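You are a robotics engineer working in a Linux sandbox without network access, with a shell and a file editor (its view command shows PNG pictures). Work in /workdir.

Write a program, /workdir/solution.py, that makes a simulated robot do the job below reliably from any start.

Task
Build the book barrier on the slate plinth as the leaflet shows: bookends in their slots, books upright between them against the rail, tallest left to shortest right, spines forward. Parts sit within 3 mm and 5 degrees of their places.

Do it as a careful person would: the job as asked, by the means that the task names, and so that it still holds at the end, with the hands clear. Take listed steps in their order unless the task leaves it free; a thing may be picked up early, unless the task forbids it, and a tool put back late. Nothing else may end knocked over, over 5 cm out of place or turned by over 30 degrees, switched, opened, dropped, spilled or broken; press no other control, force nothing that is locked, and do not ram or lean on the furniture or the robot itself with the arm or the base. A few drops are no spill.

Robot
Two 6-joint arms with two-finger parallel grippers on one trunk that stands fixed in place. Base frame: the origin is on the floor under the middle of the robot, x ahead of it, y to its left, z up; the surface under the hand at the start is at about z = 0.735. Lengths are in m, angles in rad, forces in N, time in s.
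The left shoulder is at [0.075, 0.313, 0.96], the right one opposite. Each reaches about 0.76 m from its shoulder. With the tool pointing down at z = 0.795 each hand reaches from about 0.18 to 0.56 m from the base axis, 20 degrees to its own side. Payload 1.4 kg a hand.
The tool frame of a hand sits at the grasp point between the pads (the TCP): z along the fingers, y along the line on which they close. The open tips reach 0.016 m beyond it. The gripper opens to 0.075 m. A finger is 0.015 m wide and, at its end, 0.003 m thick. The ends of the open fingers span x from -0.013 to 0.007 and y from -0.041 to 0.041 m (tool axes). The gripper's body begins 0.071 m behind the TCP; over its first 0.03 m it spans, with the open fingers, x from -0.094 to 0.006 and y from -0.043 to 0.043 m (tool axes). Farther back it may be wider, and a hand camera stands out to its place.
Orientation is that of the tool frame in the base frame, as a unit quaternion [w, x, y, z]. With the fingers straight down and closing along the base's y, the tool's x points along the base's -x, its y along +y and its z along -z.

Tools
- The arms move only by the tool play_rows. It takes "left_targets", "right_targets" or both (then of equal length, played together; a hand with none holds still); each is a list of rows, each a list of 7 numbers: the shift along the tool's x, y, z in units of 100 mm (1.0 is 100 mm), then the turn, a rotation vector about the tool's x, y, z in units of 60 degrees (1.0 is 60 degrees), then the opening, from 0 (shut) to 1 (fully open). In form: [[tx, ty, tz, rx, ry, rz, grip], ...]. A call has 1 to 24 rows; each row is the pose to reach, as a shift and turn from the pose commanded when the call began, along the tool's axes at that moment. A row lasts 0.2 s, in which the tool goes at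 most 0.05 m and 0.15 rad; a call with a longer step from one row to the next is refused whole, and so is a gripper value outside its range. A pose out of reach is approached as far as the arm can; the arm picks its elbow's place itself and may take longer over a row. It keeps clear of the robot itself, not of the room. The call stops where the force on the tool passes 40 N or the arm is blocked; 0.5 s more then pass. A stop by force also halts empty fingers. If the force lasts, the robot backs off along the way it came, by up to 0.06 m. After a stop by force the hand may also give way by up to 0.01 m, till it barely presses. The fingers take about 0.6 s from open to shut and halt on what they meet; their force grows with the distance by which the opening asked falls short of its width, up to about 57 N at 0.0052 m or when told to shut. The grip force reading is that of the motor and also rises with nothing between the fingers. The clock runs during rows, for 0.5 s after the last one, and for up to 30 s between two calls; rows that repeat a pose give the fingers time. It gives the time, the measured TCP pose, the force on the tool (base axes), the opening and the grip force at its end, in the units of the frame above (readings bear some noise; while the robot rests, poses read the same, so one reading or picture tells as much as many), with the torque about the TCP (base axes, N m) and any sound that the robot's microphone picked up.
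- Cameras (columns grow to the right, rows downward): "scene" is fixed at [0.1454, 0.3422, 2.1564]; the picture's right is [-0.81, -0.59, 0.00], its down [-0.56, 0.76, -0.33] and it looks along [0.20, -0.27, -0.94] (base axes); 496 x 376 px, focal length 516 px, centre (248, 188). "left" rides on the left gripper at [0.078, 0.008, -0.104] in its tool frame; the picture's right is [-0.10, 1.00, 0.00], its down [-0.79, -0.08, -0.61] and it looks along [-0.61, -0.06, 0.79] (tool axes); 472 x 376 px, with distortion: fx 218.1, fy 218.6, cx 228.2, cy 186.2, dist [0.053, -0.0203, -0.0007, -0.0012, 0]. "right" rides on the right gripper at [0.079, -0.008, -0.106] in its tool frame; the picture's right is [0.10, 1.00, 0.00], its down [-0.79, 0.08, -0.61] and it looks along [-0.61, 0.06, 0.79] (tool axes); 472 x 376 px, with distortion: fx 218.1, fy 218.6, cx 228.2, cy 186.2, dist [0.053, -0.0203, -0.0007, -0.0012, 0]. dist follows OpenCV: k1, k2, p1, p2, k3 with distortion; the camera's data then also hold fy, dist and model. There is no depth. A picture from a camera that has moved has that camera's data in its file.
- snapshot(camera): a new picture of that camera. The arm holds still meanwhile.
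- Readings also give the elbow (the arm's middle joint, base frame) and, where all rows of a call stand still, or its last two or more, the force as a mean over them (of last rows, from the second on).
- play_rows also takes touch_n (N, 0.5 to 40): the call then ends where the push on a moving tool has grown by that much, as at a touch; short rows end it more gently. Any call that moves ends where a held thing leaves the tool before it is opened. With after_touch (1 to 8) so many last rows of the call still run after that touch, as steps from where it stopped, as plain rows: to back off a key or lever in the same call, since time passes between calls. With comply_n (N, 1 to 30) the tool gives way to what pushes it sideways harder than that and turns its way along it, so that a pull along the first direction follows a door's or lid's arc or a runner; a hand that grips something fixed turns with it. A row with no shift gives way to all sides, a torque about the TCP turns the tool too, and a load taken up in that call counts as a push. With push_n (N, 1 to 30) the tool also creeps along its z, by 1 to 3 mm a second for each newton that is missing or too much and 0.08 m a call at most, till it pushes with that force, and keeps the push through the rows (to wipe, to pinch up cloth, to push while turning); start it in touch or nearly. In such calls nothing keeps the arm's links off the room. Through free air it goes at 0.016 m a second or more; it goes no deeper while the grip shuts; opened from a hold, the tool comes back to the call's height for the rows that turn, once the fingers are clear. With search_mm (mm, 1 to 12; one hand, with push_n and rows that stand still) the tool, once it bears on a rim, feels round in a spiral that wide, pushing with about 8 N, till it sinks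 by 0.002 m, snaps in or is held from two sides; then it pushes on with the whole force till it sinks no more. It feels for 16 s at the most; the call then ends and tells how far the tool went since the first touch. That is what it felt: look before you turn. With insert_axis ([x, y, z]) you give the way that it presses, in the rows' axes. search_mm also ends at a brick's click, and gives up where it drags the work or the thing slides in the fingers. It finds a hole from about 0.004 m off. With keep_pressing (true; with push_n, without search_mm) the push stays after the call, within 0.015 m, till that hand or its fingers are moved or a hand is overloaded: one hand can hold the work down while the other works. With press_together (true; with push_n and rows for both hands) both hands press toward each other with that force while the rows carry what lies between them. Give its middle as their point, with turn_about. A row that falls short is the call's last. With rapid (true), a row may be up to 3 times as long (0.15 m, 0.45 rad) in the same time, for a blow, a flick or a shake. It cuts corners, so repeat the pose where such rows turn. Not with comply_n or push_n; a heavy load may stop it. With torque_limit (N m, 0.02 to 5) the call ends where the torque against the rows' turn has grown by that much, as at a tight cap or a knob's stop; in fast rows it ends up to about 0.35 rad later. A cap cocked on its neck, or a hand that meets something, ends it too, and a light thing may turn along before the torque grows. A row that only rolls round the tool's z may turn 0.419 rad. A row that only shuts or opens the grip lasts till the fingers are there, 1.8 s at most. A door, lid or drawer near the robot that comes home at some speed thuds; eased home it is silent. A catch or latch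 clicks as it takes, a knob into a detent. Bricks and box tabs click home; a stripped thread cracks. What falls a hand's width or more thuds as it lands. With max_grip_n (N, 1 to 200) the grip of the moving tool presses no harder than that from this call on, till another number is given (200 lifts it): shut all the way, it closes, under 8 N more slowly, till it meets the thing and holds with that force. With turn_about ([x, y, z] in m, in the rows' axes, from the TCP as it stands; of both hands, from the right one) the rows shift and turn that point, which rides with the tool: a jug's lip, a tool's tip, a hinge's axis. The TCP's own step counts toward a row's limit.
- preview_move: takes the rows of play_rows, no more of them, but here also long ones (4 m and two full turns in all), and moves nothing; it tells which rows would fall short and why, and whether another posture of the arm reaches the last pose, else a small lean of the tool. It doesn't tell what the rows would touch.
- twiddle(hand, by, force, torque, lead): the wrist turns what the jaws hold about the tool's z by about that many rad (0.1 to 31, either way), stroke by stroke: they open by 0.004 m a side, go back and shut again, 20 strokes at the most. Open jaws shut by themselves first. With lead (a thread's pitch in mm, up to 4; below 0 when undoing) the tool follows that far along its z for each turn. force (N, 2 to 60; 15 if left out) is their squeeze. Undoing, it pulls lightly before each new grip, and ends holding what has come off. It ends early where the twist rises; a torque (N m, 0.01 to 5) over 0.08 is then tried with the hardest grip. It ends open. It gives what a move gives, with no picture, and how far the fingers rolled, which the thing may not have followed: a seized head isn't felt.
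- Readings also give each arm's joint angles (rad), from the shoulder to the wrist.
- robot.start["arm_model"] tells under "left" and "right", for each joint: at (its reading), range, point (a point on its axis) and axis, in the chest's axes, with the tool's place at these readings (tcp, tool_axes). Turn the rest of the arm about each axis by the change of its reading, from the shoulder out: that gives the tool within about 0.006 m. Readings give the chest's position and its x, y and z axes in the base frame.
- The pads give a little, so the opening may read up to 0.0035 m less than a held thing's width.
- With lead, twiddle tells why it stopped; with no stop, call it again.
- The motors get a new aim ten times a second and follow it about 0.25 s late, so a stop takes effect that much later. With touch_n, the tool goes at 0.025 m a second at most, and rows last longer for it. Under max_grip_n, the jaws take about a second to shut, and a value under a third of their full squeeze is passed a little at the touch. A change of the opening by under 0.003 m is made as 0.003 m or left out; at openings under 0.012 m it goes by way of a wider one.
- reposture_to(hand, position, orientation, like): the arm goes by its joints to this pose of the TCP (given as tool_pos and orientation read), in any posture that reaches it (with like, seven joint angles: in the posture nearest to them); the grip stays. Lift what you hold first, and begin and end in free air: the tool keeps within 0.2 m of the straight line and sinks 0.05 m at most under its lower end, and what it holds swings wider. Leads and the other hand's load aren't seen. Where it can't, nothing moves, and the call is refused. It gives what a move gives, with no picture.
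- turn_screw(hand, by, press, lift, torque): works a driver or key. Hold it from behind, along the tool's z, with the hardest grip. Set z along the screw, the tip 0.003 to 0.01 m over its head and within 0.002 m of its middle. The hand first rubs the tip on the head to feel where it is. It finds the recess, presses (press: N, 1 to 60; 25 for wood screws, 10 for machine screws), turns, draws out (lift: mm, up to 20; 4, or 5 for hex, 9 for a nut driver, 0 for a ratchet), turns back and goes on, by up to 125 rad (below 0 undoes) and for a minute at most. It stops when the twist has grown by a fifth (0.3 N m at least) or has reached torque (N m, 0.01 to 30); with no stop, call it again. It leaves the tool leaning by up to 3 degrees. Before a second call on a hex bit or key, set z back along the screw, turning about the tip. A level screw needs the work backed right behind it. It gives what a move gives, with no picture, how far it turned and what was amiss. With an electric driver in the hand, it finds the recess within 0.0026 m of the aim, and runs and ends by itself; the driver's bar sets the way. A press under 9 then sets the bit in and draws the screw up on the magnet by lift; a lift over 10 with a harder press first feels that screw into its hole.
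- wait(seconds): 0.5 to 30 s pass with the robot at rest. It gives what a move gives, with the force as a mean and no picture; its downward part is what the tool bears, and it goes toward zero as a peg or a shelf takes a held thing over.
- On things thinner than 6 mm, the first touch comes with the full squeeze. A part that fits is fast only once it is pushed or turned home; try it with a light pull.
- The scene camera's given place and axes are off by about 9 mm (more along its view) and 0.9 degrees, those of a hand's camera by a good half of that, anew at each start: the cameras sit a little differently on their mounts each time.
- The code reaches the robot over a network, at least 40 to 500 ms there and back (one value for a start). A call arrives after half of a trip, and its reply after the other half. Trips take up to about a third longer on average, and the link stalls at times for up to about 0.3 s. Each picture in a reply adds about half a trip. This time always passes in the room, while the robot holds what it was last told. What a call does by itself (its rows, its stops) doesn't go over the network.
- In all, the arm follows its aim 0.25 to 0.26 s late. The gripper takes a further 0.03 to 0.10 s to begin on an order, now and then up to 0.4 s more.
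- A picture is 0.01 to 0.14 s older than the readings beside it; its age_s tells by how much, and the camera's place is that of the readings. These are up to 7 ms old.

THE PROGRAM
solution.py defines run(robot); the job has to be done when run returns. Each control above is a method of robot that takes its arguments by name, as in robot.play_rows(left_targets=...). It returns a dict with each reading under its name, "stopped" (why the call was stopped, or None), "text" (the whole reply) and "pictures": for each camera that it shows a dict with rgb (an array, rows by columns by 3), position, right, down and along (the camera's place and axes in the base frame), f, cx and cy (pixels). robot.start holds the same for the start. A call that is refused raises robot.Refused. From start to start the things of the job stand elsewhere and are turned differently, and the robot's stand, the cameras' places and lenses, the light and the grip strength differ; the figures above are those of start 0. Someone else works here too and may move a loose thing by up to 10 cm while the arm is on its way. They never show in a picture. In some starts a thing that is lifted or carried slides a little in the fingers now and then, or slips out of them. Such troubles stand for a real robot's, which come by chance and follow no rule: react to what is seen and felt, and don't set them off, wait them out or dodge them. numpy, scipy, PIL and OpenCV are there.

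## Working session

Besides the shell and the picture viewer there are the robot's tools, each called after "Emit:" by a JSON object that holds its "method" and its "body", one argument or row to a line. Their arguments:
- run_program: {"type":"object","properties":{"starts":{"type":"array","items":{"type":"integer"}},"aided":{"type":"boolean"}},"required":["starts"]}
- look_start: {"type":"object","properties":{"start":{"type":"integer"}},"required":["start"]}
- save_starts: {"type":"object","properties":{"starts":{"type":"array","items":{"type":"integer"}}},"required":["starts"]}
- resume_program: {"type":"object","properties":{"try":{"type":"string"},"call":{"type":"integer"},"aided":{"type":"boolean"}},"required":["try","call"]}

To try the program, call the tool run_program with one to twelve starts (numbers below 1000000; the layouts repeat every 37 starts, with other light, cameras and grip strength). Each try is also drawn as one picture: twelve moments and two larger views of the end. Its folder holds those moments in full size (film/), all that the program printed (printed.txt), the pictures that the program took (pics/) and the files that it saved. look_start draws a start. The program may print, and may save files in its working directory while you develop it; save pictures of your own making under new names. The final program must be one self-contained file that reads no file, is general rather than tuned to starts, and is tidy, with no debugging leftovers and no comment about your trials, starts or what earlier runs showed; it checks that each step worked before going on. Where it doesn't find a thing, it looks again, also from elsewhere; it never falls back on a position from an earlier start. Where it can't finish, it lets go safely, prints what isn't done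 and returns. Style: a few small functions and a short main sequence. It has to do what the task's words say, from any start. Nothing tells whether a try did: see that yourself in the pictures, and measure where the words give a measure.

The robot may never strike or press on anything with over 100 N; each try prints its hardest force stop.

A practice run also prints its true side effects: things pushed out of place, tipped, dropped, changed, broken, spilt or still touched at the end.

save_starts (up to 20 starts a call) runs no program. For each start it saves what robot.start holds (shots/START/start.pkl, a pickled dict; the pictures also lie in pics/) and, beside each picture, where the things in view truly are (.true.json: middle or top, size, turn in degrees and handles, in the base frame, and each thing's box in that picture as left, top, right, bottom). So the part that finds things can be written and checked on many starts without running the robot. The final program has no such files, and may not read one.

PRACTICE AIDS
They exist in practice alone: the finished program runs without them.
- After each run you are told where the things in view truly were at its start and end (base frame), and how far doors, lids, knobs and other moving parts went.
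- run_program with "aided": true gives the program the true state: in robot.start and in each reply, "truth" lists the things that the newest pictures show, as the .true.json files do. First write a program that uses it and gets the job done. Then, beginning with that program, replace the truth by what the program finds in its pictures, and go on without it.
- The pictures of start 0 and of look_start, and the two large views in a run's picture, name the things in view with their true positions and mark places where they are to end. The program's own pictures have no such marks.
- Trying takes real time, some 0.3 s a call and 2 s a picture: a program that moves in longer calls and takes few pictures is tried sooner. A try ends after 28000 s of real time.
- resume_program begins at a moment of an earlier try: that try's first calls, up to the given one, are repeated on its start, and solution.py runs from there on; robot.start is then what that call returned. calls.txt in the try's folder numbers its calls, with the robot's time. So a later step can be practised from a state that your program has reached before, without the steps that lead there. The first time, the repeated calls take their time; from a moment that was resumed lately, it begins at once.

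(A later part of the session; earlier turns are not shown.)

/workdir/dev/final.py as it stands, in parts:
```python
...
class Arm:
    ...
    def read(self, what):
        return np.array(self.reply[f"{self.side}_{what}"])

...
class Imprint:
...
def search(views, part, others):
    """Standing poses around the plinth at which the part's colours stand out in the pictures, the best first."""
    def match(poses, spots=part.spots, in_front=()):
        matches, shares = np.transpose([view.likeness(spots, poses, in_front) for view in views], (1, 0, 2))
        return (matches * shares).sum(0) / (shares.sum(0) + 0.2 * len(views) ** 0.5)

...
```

```bash
cd /workdir; show(){ awk '/^FAULT/{f=1} f' runs/042_start$1/notes.txt | grep -v "search\|off left" | sed 's/ err.* F / F /; s/look left placed=\(.\).*\(lefd[^ ]*\).*/look \1 \2/; s/left bookend: //' | tr -s ' ' | cut -c1-125 | head -$2; echo; }; show 102 75; show 109 22
```

```text
FAULT open 2
#56 l at [473.3 184.3 947.2] F [ 1.6 -0.5 0.9] g 0.0
#57 l at [455.6 182.4 935.7] F [ 2.1 -0.3 1.5] g 0.0
 imprint 0.32 SLID [ 43.3 0. -59.4 0. -11.9 -0. ]
!! insert the left bookend has slipped in the fingers
PRINT Starting over with the the left bookend has slipped in the fingers.
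>> put_back left bookend
>> let_go left bookend
#59 l at [455.8 182.4 935.9] F [ 1.1 -1.2 0. ] g 0.034
#60 l at [456.1 182.2 971.1] F [ 0.3 0.4 -0.4] g 0.034
#61 l at [ 299.9 381.3 1026.8] F [ 0. -1.4 -0.6] g 0.075
#62 r at [ 298.3 -380.2 1027.4] F [ 0.6 1.3 -0.3] g 0.075
>> inspect left bookend
#63 l at [402.9 131.4 977.6] F [ 0.9 -0.8 0. ] g 0.075
#64 look T lefd:107/0.67/0.75
 est [ 1.3 121.3 108.8] rot [-1.7 3.4 2.7] true [ -5. 120. 93.] yaw 0.0 tilt 0 diff [ 6.3 1.3 15.8]
>> grip_end left bookend
#65 l at [414. 188.4 954.6] F [ 0. -0.2 0.3] g 0.075
#66 l at [413.6 189.1 944.4] F [-0.4 -0.2 -0.3] g 0.075
#67 look T lefd:121/0.79/0.69
 est [ 6.4 120. 113.7] rot [0.6 8.7 1.2] true [ -5. 120. 93.] yaw 0.0 tilt 0 diff [11.4 -0. 20.7]
#68 l at [460.8 186.5 928.6] F [-2.1 -0.1 -0.7] g 0.04
>> pick_up left bookend
#69 l at [461. 186.2 928.7] F [-0.5 0.4 0.3] g 0.0176
#70 look T lefd:102/0.64/0.71?
 est [ 6.2 120.4 113.3] rot [0.4 8.7 1.3] true [ -5. 120. 93.] yaw 0.0 tilt 0 diff [11.2 0.4 20.3]
#71 l at [459.9 184.4 940.3] F [ 1.6 -1.7 -4.7] g 0.0175
 imprint 0.96 
#72 look T lefd:102/0.69/0.70?
 est [ 3.4 119.7 126.3] rot [0.5 9.2 1. ] true [ -6. 119. 105.] yaw 0.0 tilt 1 diff [ 9.4 0.7 21.3]
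>> insert left bookend
>> bring left bookend
#73 l at [456.7 186.8 959.4] F [-0.1 0.1 -6. ] g 0.0175
 imprint 0.96 SLID [ 5.3 -0. -0.6 0. -2.5 0. ]
#74 look T lefd:100/0.79/0.65?
 est [ -0.2 121.2 145.8] rot [1. 7. 0.9] true [-10. 121. 125.] yaw 0.0 tilt 1 diff [ 9.8 0.2 20.8]
#75 l at [453.6 188.2 952.2] F [ 0.1 -1. -4.7] g 0.0175
 imprint 0.97 SLID [ 5.5 -0. 0.1 0. -2. 0. ]
#76 look T lefd:102/0.77/0.71?
 est [ -3.3 122.8 138.8] rot [1.3 4.9 0.9] true [-14. 123. 118.] yaw 0.0 tilt 1 diff [10.7 -0.2 20.8]
#77 l at [447.9 200.9 948. ] F [ 0.2 -0.7 -5.3] g 0.0175
 imprint 0.95 SLID [ 3.8 0. 0.1 -0. -1.1 0. ]
#78 look T lefd:100/0.79/0.65?
 est [ -9.5 134.6 135. ] rot [1.1 3.5 0.3] true [-21. 134. 114.] yaw 0.0 tilt 1 diff [11.5 0.6 21. ]
#79 l at [448.6 211.7 945. ] F [ 0.9 0.2 -5.4] g 0.0175
 imprint 0.93 SLID [ 3.1 -0. 0.3 0. -0.6 0. ]
#80 look T lefd:102/0.76/0.68?
 est [ -8.7 145.5 131.9] rot [0.4 3.1 0.3] true [-21. 145. 111.] yaw 0.0 tilt 2 diff [12.3 0.5 20.9]
#81 l at [450. 221.9 940.3] F [-0.3 -0.8 -5.2] g 0.0175
 imprint 0.93 SLID [ 2.4 -0. 0.8 -0. -0.4 0. ]
#82 look T lefd:102/0.76/0.66?
 est [ -7.9 147.5 129.2] rot [-7.4 3. 0.7] true [-21. 144. 108.] yaw 0.0 tilt 8 diff [13.1 3.5 21.2]
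#83 l at [450.5 219.7 940.5] F [-1.5 1. 1.6] g 0.0175
#84 l at [450.7 214.5 940.6] F [-2.4 2.5 2.5] g 0.0175
#85 l at [453.6 213. 940.4] F [-2.5 2.2 5.7] g 0.0175
#86 l at [456.1 213.7 939.9] F [-4.3 1.4 5.1] g 0.0175
 imprint 0.68 SLID [-78.1 0. 27.7 0. 35.1 0. ]
#87 look T lefd:61/0.39/0.59?
 est [-30.1 141.3 141.7] rot [-5.7 36.3 -1. ] true [-17. 139. 110.] yaw 0.0 tilt 7 diff [-13.1 2.3 31.7]
#88 l at [457.8 198.6 943.1] F [-0.7 -0.7 -2.6] g 0.0177
#89 l at [453.2 190.8 944.5] F [-0.5 0.4 -1.9] g 0.0177
#90 l at [448.5 188.3 945. ] F [1.7 0.7 1.1] g 0.0177
 imprint 0.71 SLID [20.1 -0. 8.5 -0. -6.7 0. ]
#91 look T lefd:61/0.26/0.78?
 est [ 21.3 122.4 128.9] rot [ -0.2 -10.6 1.5] true [ -6. 124. 110.] yaw 1.0 tilt 5 diff [27.3 -1.6 18.9]
#92 l at [451.2 186.9 940.4] F [ 1.9 0.8 -3.4] g 0.0177
 imprint 0.46 SLID [ 8. -0. -59.7 -0. -4.1 0. ]
!! insert the left bookend has slipped in the fingers
PRINT Starting over with the the left bookend has slipped in the fingers.
>> put_back left bookend
#94 l at [453.6 186.5 939.4] F [1. 0.1 2.6] g 0.0177
#95 l at [453.8 187. 939.5] F [ 0.2 0.7 -1. ] g 0.0177
>> let_go left bookend
#96 l at [453.7 186.6 939.5] F [ 0.2 0.4 -0.2] g 0.0337
#97 l at [454.1 186. 965.8] F [-0.5 -0.7 0.2] g 0.0337

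FAULT open 2
#48 l at [457.2 196.2 959.9] F [0.1 0. 0.5] g 0.0
#49 l at [453.1 197.8 947.7] F [-0.8 0.1 0.1] g 0.0
#50 l at [450.2 211.2 939.1] F [-0.8 -0.2 -0.5] g 0.0
 imprint 0.24 SLID [ 35.7 0. -17.2 0. -12.4 -0. ]
!! insert the left bookend has slipped in the fingers
PRINT Starting over with the the left bookend has slipped in the fingers.
>> put_back left bookend
>> let_go left bookend
#52 l at [449.9 211.2 938.8] F [-0.1 -1. -0.7] g 0.034
#53 l at [449.9 211. 969.2] F [ 1.1 0.3 -0.5] g 0.034
#54 l at [ 300.4 379.9 1028.5] F [ 0.2 0.1 -0.3] g 0.0747
#55 r at [ 299.9 -379.4 1028.7] F [ 0.1 -0.3 -0.4] g 0.0751
>> inspect left bookend
#56 l at [387.8 144.3 978.2] F [-0.6 0.3 -0.8] g 0.0747
#57 look T lefd:100/0.23/0.04?
 est [ 10. 128.4 106.5] rot [0. 0. 1.1] true [-2. 36. 33.] yaw 80.0 tilt 90 diff [12. 92.4 73.5]
PRINT Starting over with the cannot find the left bookend.
#58 l at [388.6 144.5 993.9] F [-0.3 0.8 -0.6] g 0.0747
#59 l at [ 299.6 380.3 1029.4] F [-0.4 0. -1. ] g 0.0747
>> survey
#60 l at [ 319.7 61.2 1019.7] F [-0.9 2.2 -1.1] g 0.0747
```

```bash
cd /workdir; cat > dev/a25.py <<'EOF'
import re,sys,glob,collections,numpy as np
C=collections.Counter(); N=collections.Counter(); runs=0
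for pat in sys.argv[1:]:
  for d in sorted(glob.glob(f'/workdir/runs/{pat}_start*')):
    L=open(d+'/notes.txt').read().splitlines()
    if any(l.startswith('FAULT') for l in L): continue
    runs+=1; cur=''; ins=False
    for i,l in enumerate(L):
        if l.startswith('>> '): cur=l[3:]; ins=False
        kind='end' if 'bookend' in cur else 'book'; ph=cur.split()[0] if cur else ''
        m=re.search(r'bookend: est.*rot \[(.*?)\]',l)
        if m and ph=='bring' and abs(float(m[1].split()[0]))>5: ins=True
        if ins: ph='insert'
        if re.match(r'#\d+ [lr] at',l): N[kind,ph]+=1
        m=re.search(r'SLID \[(.*)\]',l)
        if m:
            v=np.array(m[1].split(),float)
            if v[2]<-4: C[kind,ph,'slide>15' if v[2]<-15 else 'slide']+=1; 
            if v[2]<-4 and ph=='insert': print(d[-12:],i,v)
        if l.startswith('#') and 'left the tool' in l: C[kind,ph,'left']+=1
print(runs)
for k in sorted(C): print(k,C[k],'of',N[k[:2]],'calls')
EOF
python dev/a25.py 03[0-9] 041; show(){ awk '/^FAULT/{f=1} f' runs/042_start$1/notes.txt | grep  "PRINT\|inspect\|est\|FAULT\|== done" | sed 's/left bookend: //' | tr -s ' ' | cut -c1-125 | head -$2; echo; }; for n in 100 101 103 104 105 106 107 108 110 111; do echo $n; show $n 5 | grep -v "FAULT\|inspect\|^$"; done
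```

```text
/036_start79 93 [ 5.1 -0.  -4.3  0.  -1.8  0. ]
039_start109 1150 [ 2.8 -0.  -6.8 -0.  -1.5  0. ]
65
('book', 'bring', 'left') 10 of 1844 calls
('book', 'bring', 'slide') 3 of 1844 calls
('book', 'bring', 'slide>15') 5 of 1844 calls
('book', 'pick_up', 'slide>15') 20 of 1186 calls
('book', 'put_back', 'left') 1 of 30 calls
('book', 'set_down', 'slide') 2 of 3255 calls
('end', 'bring', 'left') 5 of 1343 calls
('end', 'bring', 'slide') 3 of 1343 calls
('end', 'insert', 'slide') 2 of 1093 calls
('end', 'pick_up', 'left') 3 of 410 calls
('end', 'pick_up', 'slide') 1 of 410 calls
('end', 'pick_up', 'slide>15') 1 of 410 calls
('end', 'put_back', 'left') 1 of 49 calls
100
PRINT Starting over with the the left bookend has slipped in the fingers.
 est [ -3.6 120.6 98.9] rot [ 2.3 4.4 -1.1] true [ -5. 119. 100.] yaw 0.0 tilt 10 diff [ 1.4 1.6 -1.1]
 est [ -9.2 119.9 98. ] rot [-0.5 4.9 -0.8] true [ -5. 119. 100.] yaw 0.0 tilt 10 diff [-4.2 0.9 -2. ]
101
PRINT Starting over with the the left bookend has slipped in the fingers.
 est [ -9.7 116.1 96. ] rot [-0.9 1.6 0.2] true [ -6. 119. 93.] yaw 0.0 tilt 0 diff [-3.7 -2.9 3. ]
 est [ -7.3 118.9 94.5] rot [-0.3 1.3 -0.5] true [ -6. 119. 93.] yaw 0.0 tilt 0 diff [-1.3 -0.1 1.5]
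103
PRINT Starting over with the the left bookend has slipped in the fingers.
 est [130.7 155.3 82.5] rot [ 0. 0. -0.1] true [129. 154. 82.] yaw 0.0 tilt 0 diff [1.7 1.3 0.5]
 est [129.2 153. 82.5] rot [ 0. 0. -0.3] true [129. 154. 82.] yaw 0.0 tilt 0 diff [ 0.2 -1. 0.5]
104
PRINT Starting over with the the left bookend has slipped in the fingers.
 est [ 4.5 122.7 106.5] rot [0. 0. 2.4] true [ -6. 119. 93.] yaw 0.0 tilt 0 diff [10.5 3.7 13.5]
 est [ 1.4 118.8 108.1] rot [-0.2 -1.1 0.2] true [ -6. 119. 93.] yaw 0.0 tilt 0 diff [ 7.4 -0.2 15.1]
105
PRINT Starting over with the the left bookend has slipped in the fingers.
 est [ 10.1 127.8 106.5] rot [0. 0. 1.2] true [ -4. 119. 100.] yaw 0.0 tilt 10 diff [14.1 8.8 6.5]
 est [ 75.4 156.9 82.5] rot [ 0. 0. -9.8] true [ -4. 119. 100.] yaw 0.0 tilt 10 diff [ 79.4 37.9 -17.5]
106
PRINT Starting over with the the left bookend has slipped in the fingers.
 est [ 0.7 120.7 98.1] rot [ 0.8 6.1 -1.5] true [ -2. 120. 100.] yaw 0.0 tilt 9 diff [ 2.7 0.7 -1.9]
 est [ -3.1 119.4 100.4] rot [-0.6 9.4 -1.3] true [ -2. 120. 100.] yaw 0.0 tilt 9 diff [-1.1 -0.6 0.4]
107
PRINT Starting over with the the left bookend has slipped in the fingers.
 est [ 3.2 122.9 106.5] rot [0. 0. 2.7] true [ -6. 119. 93.] yaw 0.0 tilt 0 diff [ 9.2 3.9 13.5]
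 est [ 3.4 120.5 119.4] rot [0.9 1.1 2.8] true [ -6. 119. 93.] yaw 0.0 tilt 0 diff [ 9.4 1.5 26.4]
108
PRINT Starting over with the the left bookend has slipped in the fingers.
 est [ -7.5 117.1 95.4] rot [-0.4 0.5 0.4] true [ -6. 119. 93.] yaw 0.0 tilt 0 diff [-1.5 -1.9 2.4]
 est [ -6.2 119. 94.8] rot [-0.3 1.6 -0.1] true [ -6. 119. 93.] yaw 0.0 tilt 0 diff [-0.2 -0. 1.8]
110
PRINT Starting over with the the left bookend has slipped in the fingers.
 est [ 3.9 122. 109.9] rot [-2.4 4.4 3.4] true [ -5. 119. 93.] yaw 0.0 tilt 0 diff [ 8.9 3. 16.9]
 est [ 1.3 119.6 113.3] rot [0.4 2. 1.3] true [ -5. 119. 93.] yaw 0.0 tilt 0 diff [ 6.3 0.6 20.3]
111
PRINT Starting over with the the left bookend has slipped in the fingers.
 est [ 0.9 120.7 106.5] rot [0. 0. 2.7] true [ -5. 119. 93.] yaw 0.0 tilt 0 diff [ 5.9 1.7 13.5]
 est [ 6.8 120.1 126. ] rot [0.8 3.4 2.5] true [ -5. 119. 93.] yaw 0.0 tilt 0 diff [11.8 1.1 33. ]
```

```bash
cd /workdir && ls dev && cat dev/build.sh && cat dev/mk.sh && wc -l dev/core.py dev/task.py && cat dev/task.py
```

```text
a1.py
a10.py
a11.py
a12.py
a13.py
a2.py
a20.py
a21.py
a22.py
a23.py
a24.py
a25.py
a3.py
a4.py
a5.py
a6.py
a7.py
a8.py
a9.py
ba.py
base.py
build.sh
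cols.pkl
core.py
core_025.py
core_026.py
core_027.py
core_028.py
core_029.py
core_035.py
core_038.py
core_old.py
dbg.py
e1.py
final.py
fing.pkl
fing.py
fing2.pkl
fing2.py
fing3.pkl
fing3.py
j1.py
j2.py
j3.py
kin.py
mk.sh
mm.py
mont.py
overview.py
poses.pkl
reach.py
sum.py
sum8.sh
t1.py
t10.py
t11.py
t12.py
t13.py
t14.py
t15.py
t16.py
t2.py
t3.py
t4.py
t5.py
t6.py
t7.py
t8.py
t9.py
task.py
task_025.py
task_026.py
task_027.py
task_028.py
task_029.py
task_035.py
task_038.py
task_039.py
task_041.py
task_old.py
tmp.jpg
views.pkl
vis0.py
vis1.py
x1.py
x2.py
x3.py
x4.py
x5.py
#!/bin/bash
# build.sh final | debug
cd /workdir
cat dev/core.py dev/task.py > dev/final.py
if [ "$1" = final ]; then cp dev/final.py solution.py; else
{ cat dev/final.py; echo; cat dev/dbg.py; [ "$1" = fault ] && echo "WRAP=Faulty" || echo "WRAP=Logged"; cat <<'EOT'
_run=run
def run(robot):
    hooks(); _run(WRAP(robot))
EOT
} > solution.py; fi
python -m py_compile solution.py && wc -l solution.py
mk () 
{ 
    { 
        cat dev/core.py dev/task.py dev/dbg.py;
        echo "CK='$2'";
        cat dev/$1
    } > solution.py
}
  675 dev/core.py
  481 dev/task.py
 1156 total
# ---------------------------------------------------------------- getting about

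CELL, TALLEST = 0.004, 0.21
CAMERA = box((0.06, 0.096), (-0.024, 0.024), (-0.124, -0.086))
LOOKOUTS = (((0.34, 0.08, 1.02), 15, 0), ((0.40, 0.04, 1.0), 28, 25), ((0.30, 0.22, 1.0), 30, 0),
            ((0.32, 0.40, 1.03), 22, -15))  # the left hand's position, pitch and yaw
BY_CLARITY = ("yellow", "orange", "blue", "green", "pink", "brown", "black", "white", "left bookend", "right bookend")


def shifted(T, x=0.0, y=0.0, z=0.0):
    return frame((x, y, z)) @ T


def raised(T, z):
    return shifted(T, z=z - T[2, 3])


def cells(points):
    return tuple(np.moveaxis(((points[..., :2] + (0, 0.8)) / CELL).astype(int).clip(0, 399), -1, 0))


def skyline(world):
    """A map of how high things stand, widened by a margin; a missing part might stand anywhere."""
    heights = np.full((400, 400), BOARD_Z + TALLEST * bool(world.missing()))
    for part in world.known():
        if not part.holder:
            points = carry(part.pose(), part.edges[:, :3])
            np.maximum.at(heights, cells(points), points[:, 2])
    return cv2.dilate(heights, np.ones((9, 9)))


def route(world, arm, goal, headroom=0.025):
    """The stops on the shortest way to a pose that leads the hand over all that stands between;
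    a load is lifted straight up and carried level and low."""
    start, heights = arm.tool(), skyline(world)
    bulk = [((corners[:, None] + corners) / 2).reshape(-1, 3) for corners in (*arm.solids(), CAMERA)]
    bulk += [carry(inv(start) @ part.pose(), part.edges[::5, :3]) for part in world.known() if part.holder is arm]
    bulk = np.unique(np.vstack(bulk).round(3), axis=0)

    def level(A, B):
        points = np.linspace(carry(raised(A, 0), bulk), carry(raised(B, 0), bulk), int(gap(A, B) / 0.02) + 2)
        return (heights[cells(points)] - points[..., 2]).max() + headroom

    middle, routes = start @ frame(*np.split(coords(inv(start) @ goal) / 2, 2)), []
    around = box(np.arange(-0.15, 0.16, 0.05), np.arange(-0.2, 0.21, 0.04), [0])
    for via in (start, goal, *[shifted(middle, *step) for step in around if middle[0, 3] + step[0] > 0.32]):
        first, second = max(level(start, via), start[2, 3]), max(level(via, goal), goal[2, 3])
        levels = (first, second) if arm.loads else (max(first, second),)
        stops = [raised(start, first), *[raised(via, z) for z in levels], raised(goal, second)]
        points = np.array([start, *stops, goal])[:, :3, 3]
        above = points[1:, 2] + points[:-1, 2] - 2 * points[:, 2].min()
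        routes.append((norm(np.diff(points, axis=0), axis=1) @ (1 + 5 * bool(arm.loads) * above), stops))
    for _, stops in sorted(routes, key=lambda way: way[0]):
        stops = [T for T, last in zip(stops, [start, *stops]) if min(gap(T, last), gap(T, goal)) > 5 * MM]
        if all(arm.solve(T)[1] for T in stops):
            return stops
    if headroom > 0.02:
        return route(world, arm, goal, 0.015)
    raise Trouble(f"the {arm.side} arm finds no free way")


def travel(world, arm, goal, opening=None, within=10 * MM):
    for stop in route(world, arm, goal):
        arm.go(stop, 10 * MM)
    arm.go(goal, within, opening)


def nearer_arm(world, part):
    return world.arms["left" if part.pose()[1, 3] > world.plinth.pose()[1, 3] else "right"]


def clear_hands(world):
    """Puts down whatever the hands hold and takes them out of the way."""
    for part in world.known():
        if part.holder:
            put_back(world, part.holder, part)
    for arm in world.arms.values():
        aside, arm.loads = hand((0.30, arm.sign * 0.38, 1.03), 40), []
        if arm.opening == 0:
            arm.set_opening(0.045)
        if gap(arm.tool(), aside) > 0.08:
            if not arm.solve(raised(arm.tool(), 1.0))[1]:  # stretched too far to rise
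                arm.move(shifted(arm.tool(), -0.05, 0, 0.02))
            travel(world, arm, aside, OPEN)


# ---------------------------------------------------------------- finding the parts

def measure(world, arm, part, spread, likeness):
    """Looks for a part that may be off by so much, and forgets its place if it is not there."""
    in_row = (np.abs(offset(world, part)[:2]) < (40, 8)).all()
    world.doubt(part, spread)
    if part.name not in BOOKS:
        world.doubt(part, in_row * np.array([0, 0, 7, 2, 4, 0]))  # it may have sunk into its slot
        view = world.look(arm, part, 0.55, 0.38)
    elif in_row:  # its neighbour hides and shades it
        view = world.look(arm, part, 0.35, 0.02)
    else:
        view = world.look(arm, part, 0.44 if part.name == "black" else 0.55, likeness)
    part.known = part.sure
    return view


def confirm(world, arm, part, spread):
    """Makes sure that a part right before the hand is still there."""
    measure(world, arm, part, spread, 0.07)
    if not part.sure:
        raise Trouble(f"the {part.name} is not where it was")


def viewpoint(part):
    """Where a hand sees a part best: a book from above its spine, a bookend from the side."""
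    over = hand((-0.086, 0, 0.225), 30) if part.name in BOOKS else hand((-0.045, -0.05, 0.21), 45, 35)
    return frame(part.pose()[:3, 3]) @ over


def inspect(world, part):
    """Looks at a part from close by, follows it up if it stands elsewhere, or else forgets its place."""
    arm, views = nearer_arm(world, part), []
    for _ in range(3):
        with suppress(Trouble):
            travel(world, arm, viewpoint(part), OPEN)
        views.append(measure(world, arm, part, (10, 4, 0, 0, 0, 4), 0.25))
        if part.sure or not world.find(views, part):
            return
    part.known = False


def survey(world, shift):
    """Looks over the table with both hands, from lookouts shifted by so much, and searches for the missing parts."""
    plinth, views = world.plinth, []
    for arm in world.arms.values():
        clear_hands(world)
        for (x, y, z), pitch, yaw in LOOKOUTS:
            travel(world, arm, hand((x + shift, arm.sign * (y + shift), z), pitch, arm.sign * yaw), OPEN)
            view = world.look(arm)
            if not plinth.known and world.find([view], plinth):
                plinth.known = plinth.sure = view.placed = world.fuse(view, [plinth], least=0.55)
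            elif plinth.known and not view.placed:
                view.placed = world.reorient(view, plinth)
            views.append(view)
    found = [part for part in map(world.parts.get, BY_CLARITY) if not part.known and world.find(views, part)]
    for part in sorted(found, key=lambda part: abs(abs(part.pose()[1, 3] - plinth.pose()[1, 3]) - 0.29)):
        if part.name in BOOKS and not part.sure:
            inspect(world, part)


def locate(world, part, shift):
    """Searches the table for all that is missing, and makes sure of where this part stands."""
    if world.missing():
        survey(world, shift)
    if part.known:
        inspect(world, part)
    if world.missing():
        raise Trouble(f"cannot find the {', '.join(world.missing())}")


# ---------------------------------------------------------------- handling

def places():
    """Where the parts belong, in the plinth's frame and in the leaflet's order."""
    found, y = {"left bookend": frame((SLOT_X, SLOT_Y, PLINTH_TOP - SLOT_DEPTH))}, SLOT_Y - END_THICKNESS / 2
    slack = (2 * y - sum(book[0] for book in BOOKS.values())) / (len(BOOKS) + 1)
    for name, (thickness, _, _) in BOOKS.items():
        y -= slack + thickness
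        lane = y + thickness / 2 - slack / 3  # a little to the right, from where the next part may nudge it
        found[name] = frame((RAIL_X - BOOK_DEPTH / 2, lane, PLINTH_TOP))
    return found | {"right bookend": shifted(found["left bookend"], y=-2 * SLOT_Y)}


PLACES = places()


def offset(world, part):
    """How a part lies against its place, in mm and degrees."""
    return coords(inv(world.plinth.pose() @ PLACES[part.name]) @ part.pose()) / np.repeat([MM, DEG], 3)


def in_place(world, part):
    return part.known and (np.abs(offset(world, part)) < (3, 3, 3.5, 5, 5, 5)).all()


def standing(world, T):
    """The upright pose on the plinth or the board under this one."""
    on_plinth = (np.abs((inv(world.plinth.pose()) @ T)[:2, 3]) < (0.066, 0.146)).all()
    return frame((*T[:2, 3], BOARD_Z + PLINTH_TOP * on_plinth), (0, 0, np.arctan2(T[1, 0], T[0, 0])))


def weight(part):
    return 5600 * np.prod(part.size) if part.name in BOOKS else 5.4


def bear(arm, part, push=(0, 0, 0), at=(0, 0, 0)):
    """Lets the arm's commands allow for a held part's weight, and for a push that it is to give with a point of it."""
    middle = (0, 0, part.size[2] / 2) if part.name in BOOKS else (0.009, 0, 0.07)
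    points = carry(inv(arm.tool()) @ part.pose(), np.array([middle, at]))
    arm.loads = list(zip(-np.array([(0, 0, weight(part)), push]), points))


def bringing(arm, part, T):
    """The tool's pose that brings the held part to this pose."""
    return T @ inv(part.pose()) @ arm.tool()


def grips(arm, part):
    return abs(arm.read("grip_width") - part.size[1]) < 3.5 * MM


def pick_up(world, arm, part):
    """Shuts the hand on a part, which the pads centre but do not turn, and sees that it comes up."""
    arm.set_opening(0)
    if not grips(arm, part):
        raise Trouble(f"the hand did not close on the {part.name}")
    part.origin, part.imprint, inside = part.pose(), None, inv(arm.tool()) @ part.pose()
    world.put(part, inside @ frame((0, inv(inside)[1, 3], 0)), (0.7, 0.4, 0.5, 0.7, 0.3, 0.3), arm)
    part.imprint = Imprint(world.look(arm), part)
    bear(arm, part)
    arm.move(shifted(arm.tool(), 0, -0.004 * (part.name in BOOKS), 0.016), pace=0.01)  # the row grows to the right
    world.loosen(arm, 0.2 * DEG)
    world.look(arm)


def bring(world, arm, part, place):
    """Carries the held part to a pose over the plinth, and watches it in the fingers at each stop."""
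    for _ in range(8):
        goal, grip = bringing(arm, part, world.plinth.pose() @ place), part.T
        for stop in (*route(world, arm, goal), goal):
            bear(arm, part)
            arm.move(stop)
            world.look(arm)
            if gap(part.T, grip) > 3 * MM:
                break
            arm.close_in(stop, 8 * MM)
        else:
            return
    raise Trouble(f"the {part.name} keeps sliding")


def let_go(world, arm, part):
    """Opens the hand on a part that stands."""
    arm.loads, T = [], standing(world, part.pose())
    arm.set_opening(part.size[1] + 0.016)
    world.put(part, T, (2, 0.7, 0, 0, 0, 0.7))


def grounded(world, part):
    """Whether a held part is so low and upright that it can be stood down where it is."""
    T, floor = part.pose(), standing(world, part.pose())[2, 3] if part.name in BOOKS else BOARD_Z
    return carry(T, part.edges[:, :3])[:, 2].min() < floor + 0.01 and T[2, 2] > np.cos(18 * DEG)


def carry_back(world, arm, part):
    """Takes a held part to where it came from or, a bookend, behind the plinth; as upright as the wrist allows."""
    spot, heel = part.origin, frame((part.size[0] / 2, 0, 0))
    bear(arm, part)
    if part.name not in BOOKS and norm((part.pose() - spot)[:2, 3]) > 0.025:
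        spot = world.plinth.pose() @ frame((0.135, 0.155 * arm.sign, 0))
        if abs(offset(world, part)[1]) < 20:  # out of the slot and away from the books, so that it can stay low
            arm.move(shifted(arm.tool(), z=0.015))
            arm.move(shifted(arm.tool(), y=0.025 * arm.sign))
    tilt = max(np.arccos(-bringing(arm, part, spot)[2, 2]) - 62 * DEG, 0)
    travel(world, arm, bringing(arm, part, shifted(spot, z=0.01) @ heel @ frame(turn=(0, tilt, 0)) @ inv(heel)))


def put_back(world, arm, part):
    """Stands a part down by feel, if it is still in the fingers, and lets it go."""
    if grips(arm, part):
        with suppress(Trouble):
            if not grounded(world, part):
                carry_back(world, arm, part)
        with suppress(Trouble):
            arm.loads, over, height = [], arm.tool(), np.inf
            while arm.tool()[2, 3] < height - 2 * MM:
                height = arm.tool()[2, 3]
                arm.move(raised(over, height - 0.01), pace=0.01)
            arm.move(arm.tool(), pace=0.01)
    let_go(world, arm, part)


# ---------------------------------------------------------------- books

PITCH, GRIP_HEIGHT, FINGERTIP = 48, 0.108, 0.017  # at this pitch the tips lie so far ahead of the TCP
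GRIPPABLE = 24  # mm that a book has to stick out of the row


def at_spine(book, depth, lift=0.0):
    """The tool's pose with the TCP so deep inside a book's spine."""
    return book.pose() @ hand((depth - BOOK_DEPTH / 2, 0, GRIP_HEIGHT + lift), PITCH)


def grip_book(world, arm, book):
    confirm(world, arm, book, (6, 3, 0, 0, 0, 0.3))
    arm.go(at_spine(book, 0.006), 2.5 * MM, book.size[1] + 0.016, pace=0.012)
    pick_up(world, arm, book)


def stick_out(arm, book):
    """How far to stand a held book out of the row: the fingers stay clear of its neighbour, with room for a push."""
    return max((inv(book.pose()) @ arm.tool())[0, 3] + BOOK_DEPTH / 2 + FINGERTIP + 0.005, 0.035)


def set_down(world, arm, book):
    """Stands the held book in its lane, in small hops until it is right."""
    correction = np.array([0, 1.5, 0, 0, 0, 0])
    for hop in range(9):
        out = stick_out(arm, book)
        target = shifted(PLACES[book.name], -out) @ frame(*np.split(correction * np.repeat([MM, DEG], 3), 2))
        goal = bringing(arm, book, world.plinth.pose() @ target)
        bear(arm, book)
        arm.move(shifted(goal, 0, -0.006, 0.01))
        arm.move(goal, pace=0.005)
        arm.loads = []
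        arm.move(shifted(goal, z=-0.002), pace=0.01)
        seen = world.look(arm).placed
        off = offset(world, book) + (out / MM, 0, 0, 0, 0, 0)
        if seen and (np.abs(off) < np.multiply((3, 0.7, 2.5, 1.2, 2.5, 1.2), 1 + 0.2 * hop)).all():
            break
        correction -= 0.65 * off.clip(-4, 4) * (1, 1, 0, 1, 0, 1)
    let_go(world, arm, book)
    arm.go(at_spine(book, -FINGERTIP - 0.008), 3 * MM, pace=0.015)
    world.look(arm, book)
    if not book.sure or abs(offset(world, book)[1]) > 3:
        raise Trouble(f"the {book.name} book does not stand in its lane")


def push(world, arm, book, to):
    """Pushes a standing book with two fingertips, which square it, to so many mm beyond its place, and looks at it."""
    place, touch = world.plinth.pose() @ PLACES[book.name], inv(book.pose()) @ at_spine(book, -FINGERTIP)
    x, y = offset(world, book)[:2] * MM
    arm.go(at_spine(book, -FINGERTIP - 0.005), 2 * MM, 0.012)
    arm.loads = [(np.array([-0.5 * weight(book), 0, 0]), np.array([-0.007, 0, 0.016]))]
    arm.move(shifted(place @ touch, to * MM, y), pace=0.005)
    felt, arm.loads = coords(inv(place) @ arm.tool() @ inv(touch)), []
    world.put(book, place @ frame((min(max(felt[0], x), 0), y, 0), (0, 0, felt[5] * (to < 0))), (2, 1, 0, 0, 0, 0.2))
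    arm.move(at_spine(book, -FINGERTIP - 0.012, 0.004), pace=0.015)
    world.look(arm, book, 0.35)
    if not book.sure:
        raise Trouble(f"the {book.name} book is not where it was pushed")


def line_up(world, arm, book):
    """Squares a book that sticks out of the row, which shows where it heads, and stands it anew until that is right."""
    for within in (0.9, 1.2, 1.5, 2):
        push(world, arm, book, offset(world, book)[0] + 6)
        ahead, aside, *_, turn = offset(world, book)
        if abs(aside + turn * DEG * 45) < within or ahead > -GRIPPABLE:
            return
        arm.set_opening(book.size[1] + 0.016)
        grip_book(world, arm, book)
        set_down(world, arm, book)


def place_book(world, book):
    arm, (ahead, aside, *_) = nearer_arm(world, book), offset(world, book)
    travel(world, arm, at_spine(book, -0.028, 0.012), book.size[1] + 0.016, 4 * MM)
    if ahead < -GRIPPABLE or abs(aside) > 8:
        grip_book(world, arm, book)
        bring(world, arm, book, shifted(PLACES[book.name], -0.035, -0.022, 0.026))
        set_down(world, arm, book)
        line_up(world, arm, book)
    else:
        confirm(world, arm, book, (3, 1.5, 0, 0, 0, 0.3))
    push(world, arm, book, 4)
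    if offset(world, book)[0] < -2:
        raise Trouble(f"the {book.name} book is not at the rail")
    at_rail = shifted(PLACES[book.name], y=offset(world, book)[1] * MM)
    world.put(book, world.plinth.pose() @ at_rail, (0.3, 0.5, 0, 0, 0, 0.2))
    book.sure = True


# ---------------------------------------------------------------- bookends

def grip_end(world, arm, end):
    if arm.side == "right":  # with the books gone, its foot shows from farther back and tells how far off it is
        travel(world, arm, end.pose() @ hand((-0.07, -0.07, 0.21), 30, 35), OPEN)
        world.doubt(end, (5, 4, 0, 0, 0, 1))
        world.look(arm, end)
    travel(world, arm, end.pose() @ hand((-0.02, 0, END_HEIGHT + 0.005), 45), OPEN, 4 * MM)
    confirm(world, arm, end, (2, 3, 0, 0, 0, 1))
    arm.go(end.pose() @ hand((0.017, 0, END_HEIGHT - 0.009), 45), 2 * MM, 0.04, pace=0.012)
    pick_up(world, arm, end)


def tilted(sign, x, y, z, pitch=4, lean=8, yaw=0):
    """A bookend's pose, tipped back and outward, with its lowest corner so many mm back, outward and up
    from that corner of the slot's rim."""
    corner = frame((0.045, sign * END_THICKNESS / 2, 0))
    at = frame((SLOT_X + x * MM, sign * (SLOT_Y + y * MM), PLINTH_TOP + z * MM))
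    return at @ corner @ frame(turn=DEG * np.array([-sign * lean, pitch, yaw])) @ inv(corner)


def insert(world, arm, end):
    """Drops a corner of the held bookend into its slot, presses it into the slot's corner and sets it upright."""
    def press(pose, back=0.0, outward=0.0, down=2.0):
        bear(arm, end, (back, arm.sign * outward, -down), (0.045, arm.sign * END_THICKNESS / 2, 0))
        arm.move(bringing(arm, end, world.plinth.pose() @ tilted(arm.sign, *pose)), pace=0.005)

    foot = box((-0.045, 0.045), (-END_THICKNESS / 2, END_THICKNESS / 2), [0])
    beside = tilted(arm.sign, -8, 26, 23, lean=0)  # tipped back, it would land on its heel and stay standing
    if arm.side == "right":  # with the books gone, it can leave its holder lengthwise
        bring(world, arm, end, shifted(beside, y=min(offset(world, end)[1] + 26, 0) * MM))
    bring(world, arm, end, beside)
    for inward, outward in ((5, 1.5), (8, 2), (3, 2.5), (12, 2.5), (18, 2)):
        press((-8, 14, 18), down=0)
        world.look(arm)
        press((-8, 5, 6), down=0)
        press((-8, -inward, 4), down=0)
        press((-8, -inward, -1), down=1.5)
        press((-8, 0, -4, 4, 7), outward=outward)
        world.look(arm)
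        press((0, 0, -5, 4, 3), back=2.5, outward=0.3)
        press((0, 0, -7, 2, 1), back=2)
        for yaw, back in ((0, 0), (1.5, 2), (-1.5, 2), (0, -1)):
            press((0, 0, -8, 0, 0, yaw), back)
            world.look(arm)
            if carry(inv(world.plinth.pose()) @ end.pose(), foot)[:, 2].max() < PLINTH_TOP - 4 * MM:
                return
        bear(arm, end)
        arm.move(shifted(arm.tool(), z=0.018))
    raise Trouble(f"the {end.name} does not go into its slot")


def place_end(world, end):
    arm = world.arms[end.name.split()[0]]
    if not in_place(world, end):
        grip_end(world, arm, end)
        insert(world, arm, end)
        bear(arm, end)
        arm.move(arm.tool(), pace=0.005)
        arm.set_opening(END_THICKNESS + 0.016)
        arm.loads = []
        world.put(end, world.plinth.pose() @ PLACES[end.name], (0.4, 0.4, 0.4, 0.4, 0.4, 0.4))
        arm.move(shifted(arm.tool(), -0.03, 0, 0.04))
    travel(world, arm, viewpoint(end), OPEN)
    world.doubt(end, (0, 0, 3, 1, 1, 0))
    world.look(arm, end)
    if not (end.sure and in_place(world, end)):
        raise Trouble(f"the {end.name} is not seated")


# ---------------------------------------------------------------- the job

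def install(world, part):
    """Gets a part into its place, starting over where a step fails."""
    for shift in (0, 0.02, -0.02, 0.04) * 3:
        try:
            clear_hands(world)
            locate(world, part, shift)
            (place_book if part.name in BOOKS else place_end)(world, part)
            part.fixed = True
            return
        except Trouble as trouble:
            print(f"Starting over with the {part.name}: {trouble}.")
    raise Trouble(f"the {part.name} could not be placed")


def review(world):
    """Measures the finished row once more from above, each half with the hand on its side."""
    for arm in world.arms.values():
        clear_hands(world)
        travel(world, arm, world.plinth.pose() @ hand((-0.086, arm.sign * 0.06, 0.25), 30), OPEN)
        half = [world.parts[name] for name, place in PLACES.items() if place[1, 3] * arm.sign > 0]
        for part in half:
            world.doubt(part, (1.5, 0.4, 0, 0, 0, 0))
        view = world.look(arm)
        for part in half:
            part.fixed = part.sure or world.fuse(view, [part], least=0.3) or part.match > 0.2


def run(robot):
    world = World(robot)
    try:
        for name in PLACES:
            install(world, world.parts[name])
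        review(world)
    except (Trouble, robot.Refused) as trouble:
        print(f"Stopped: {trouble}.")
    with suppress(Trouble, robot.Refused):
        clear_hands(world)
    undone = [name for name in PLACES if not (world.parts[name].fixed and in_place(world, world.parts[name]))]
    print(f"Not seen in place: {', '.join(undone)}." if undone else "The barrier stands; all parts are in place.")
```

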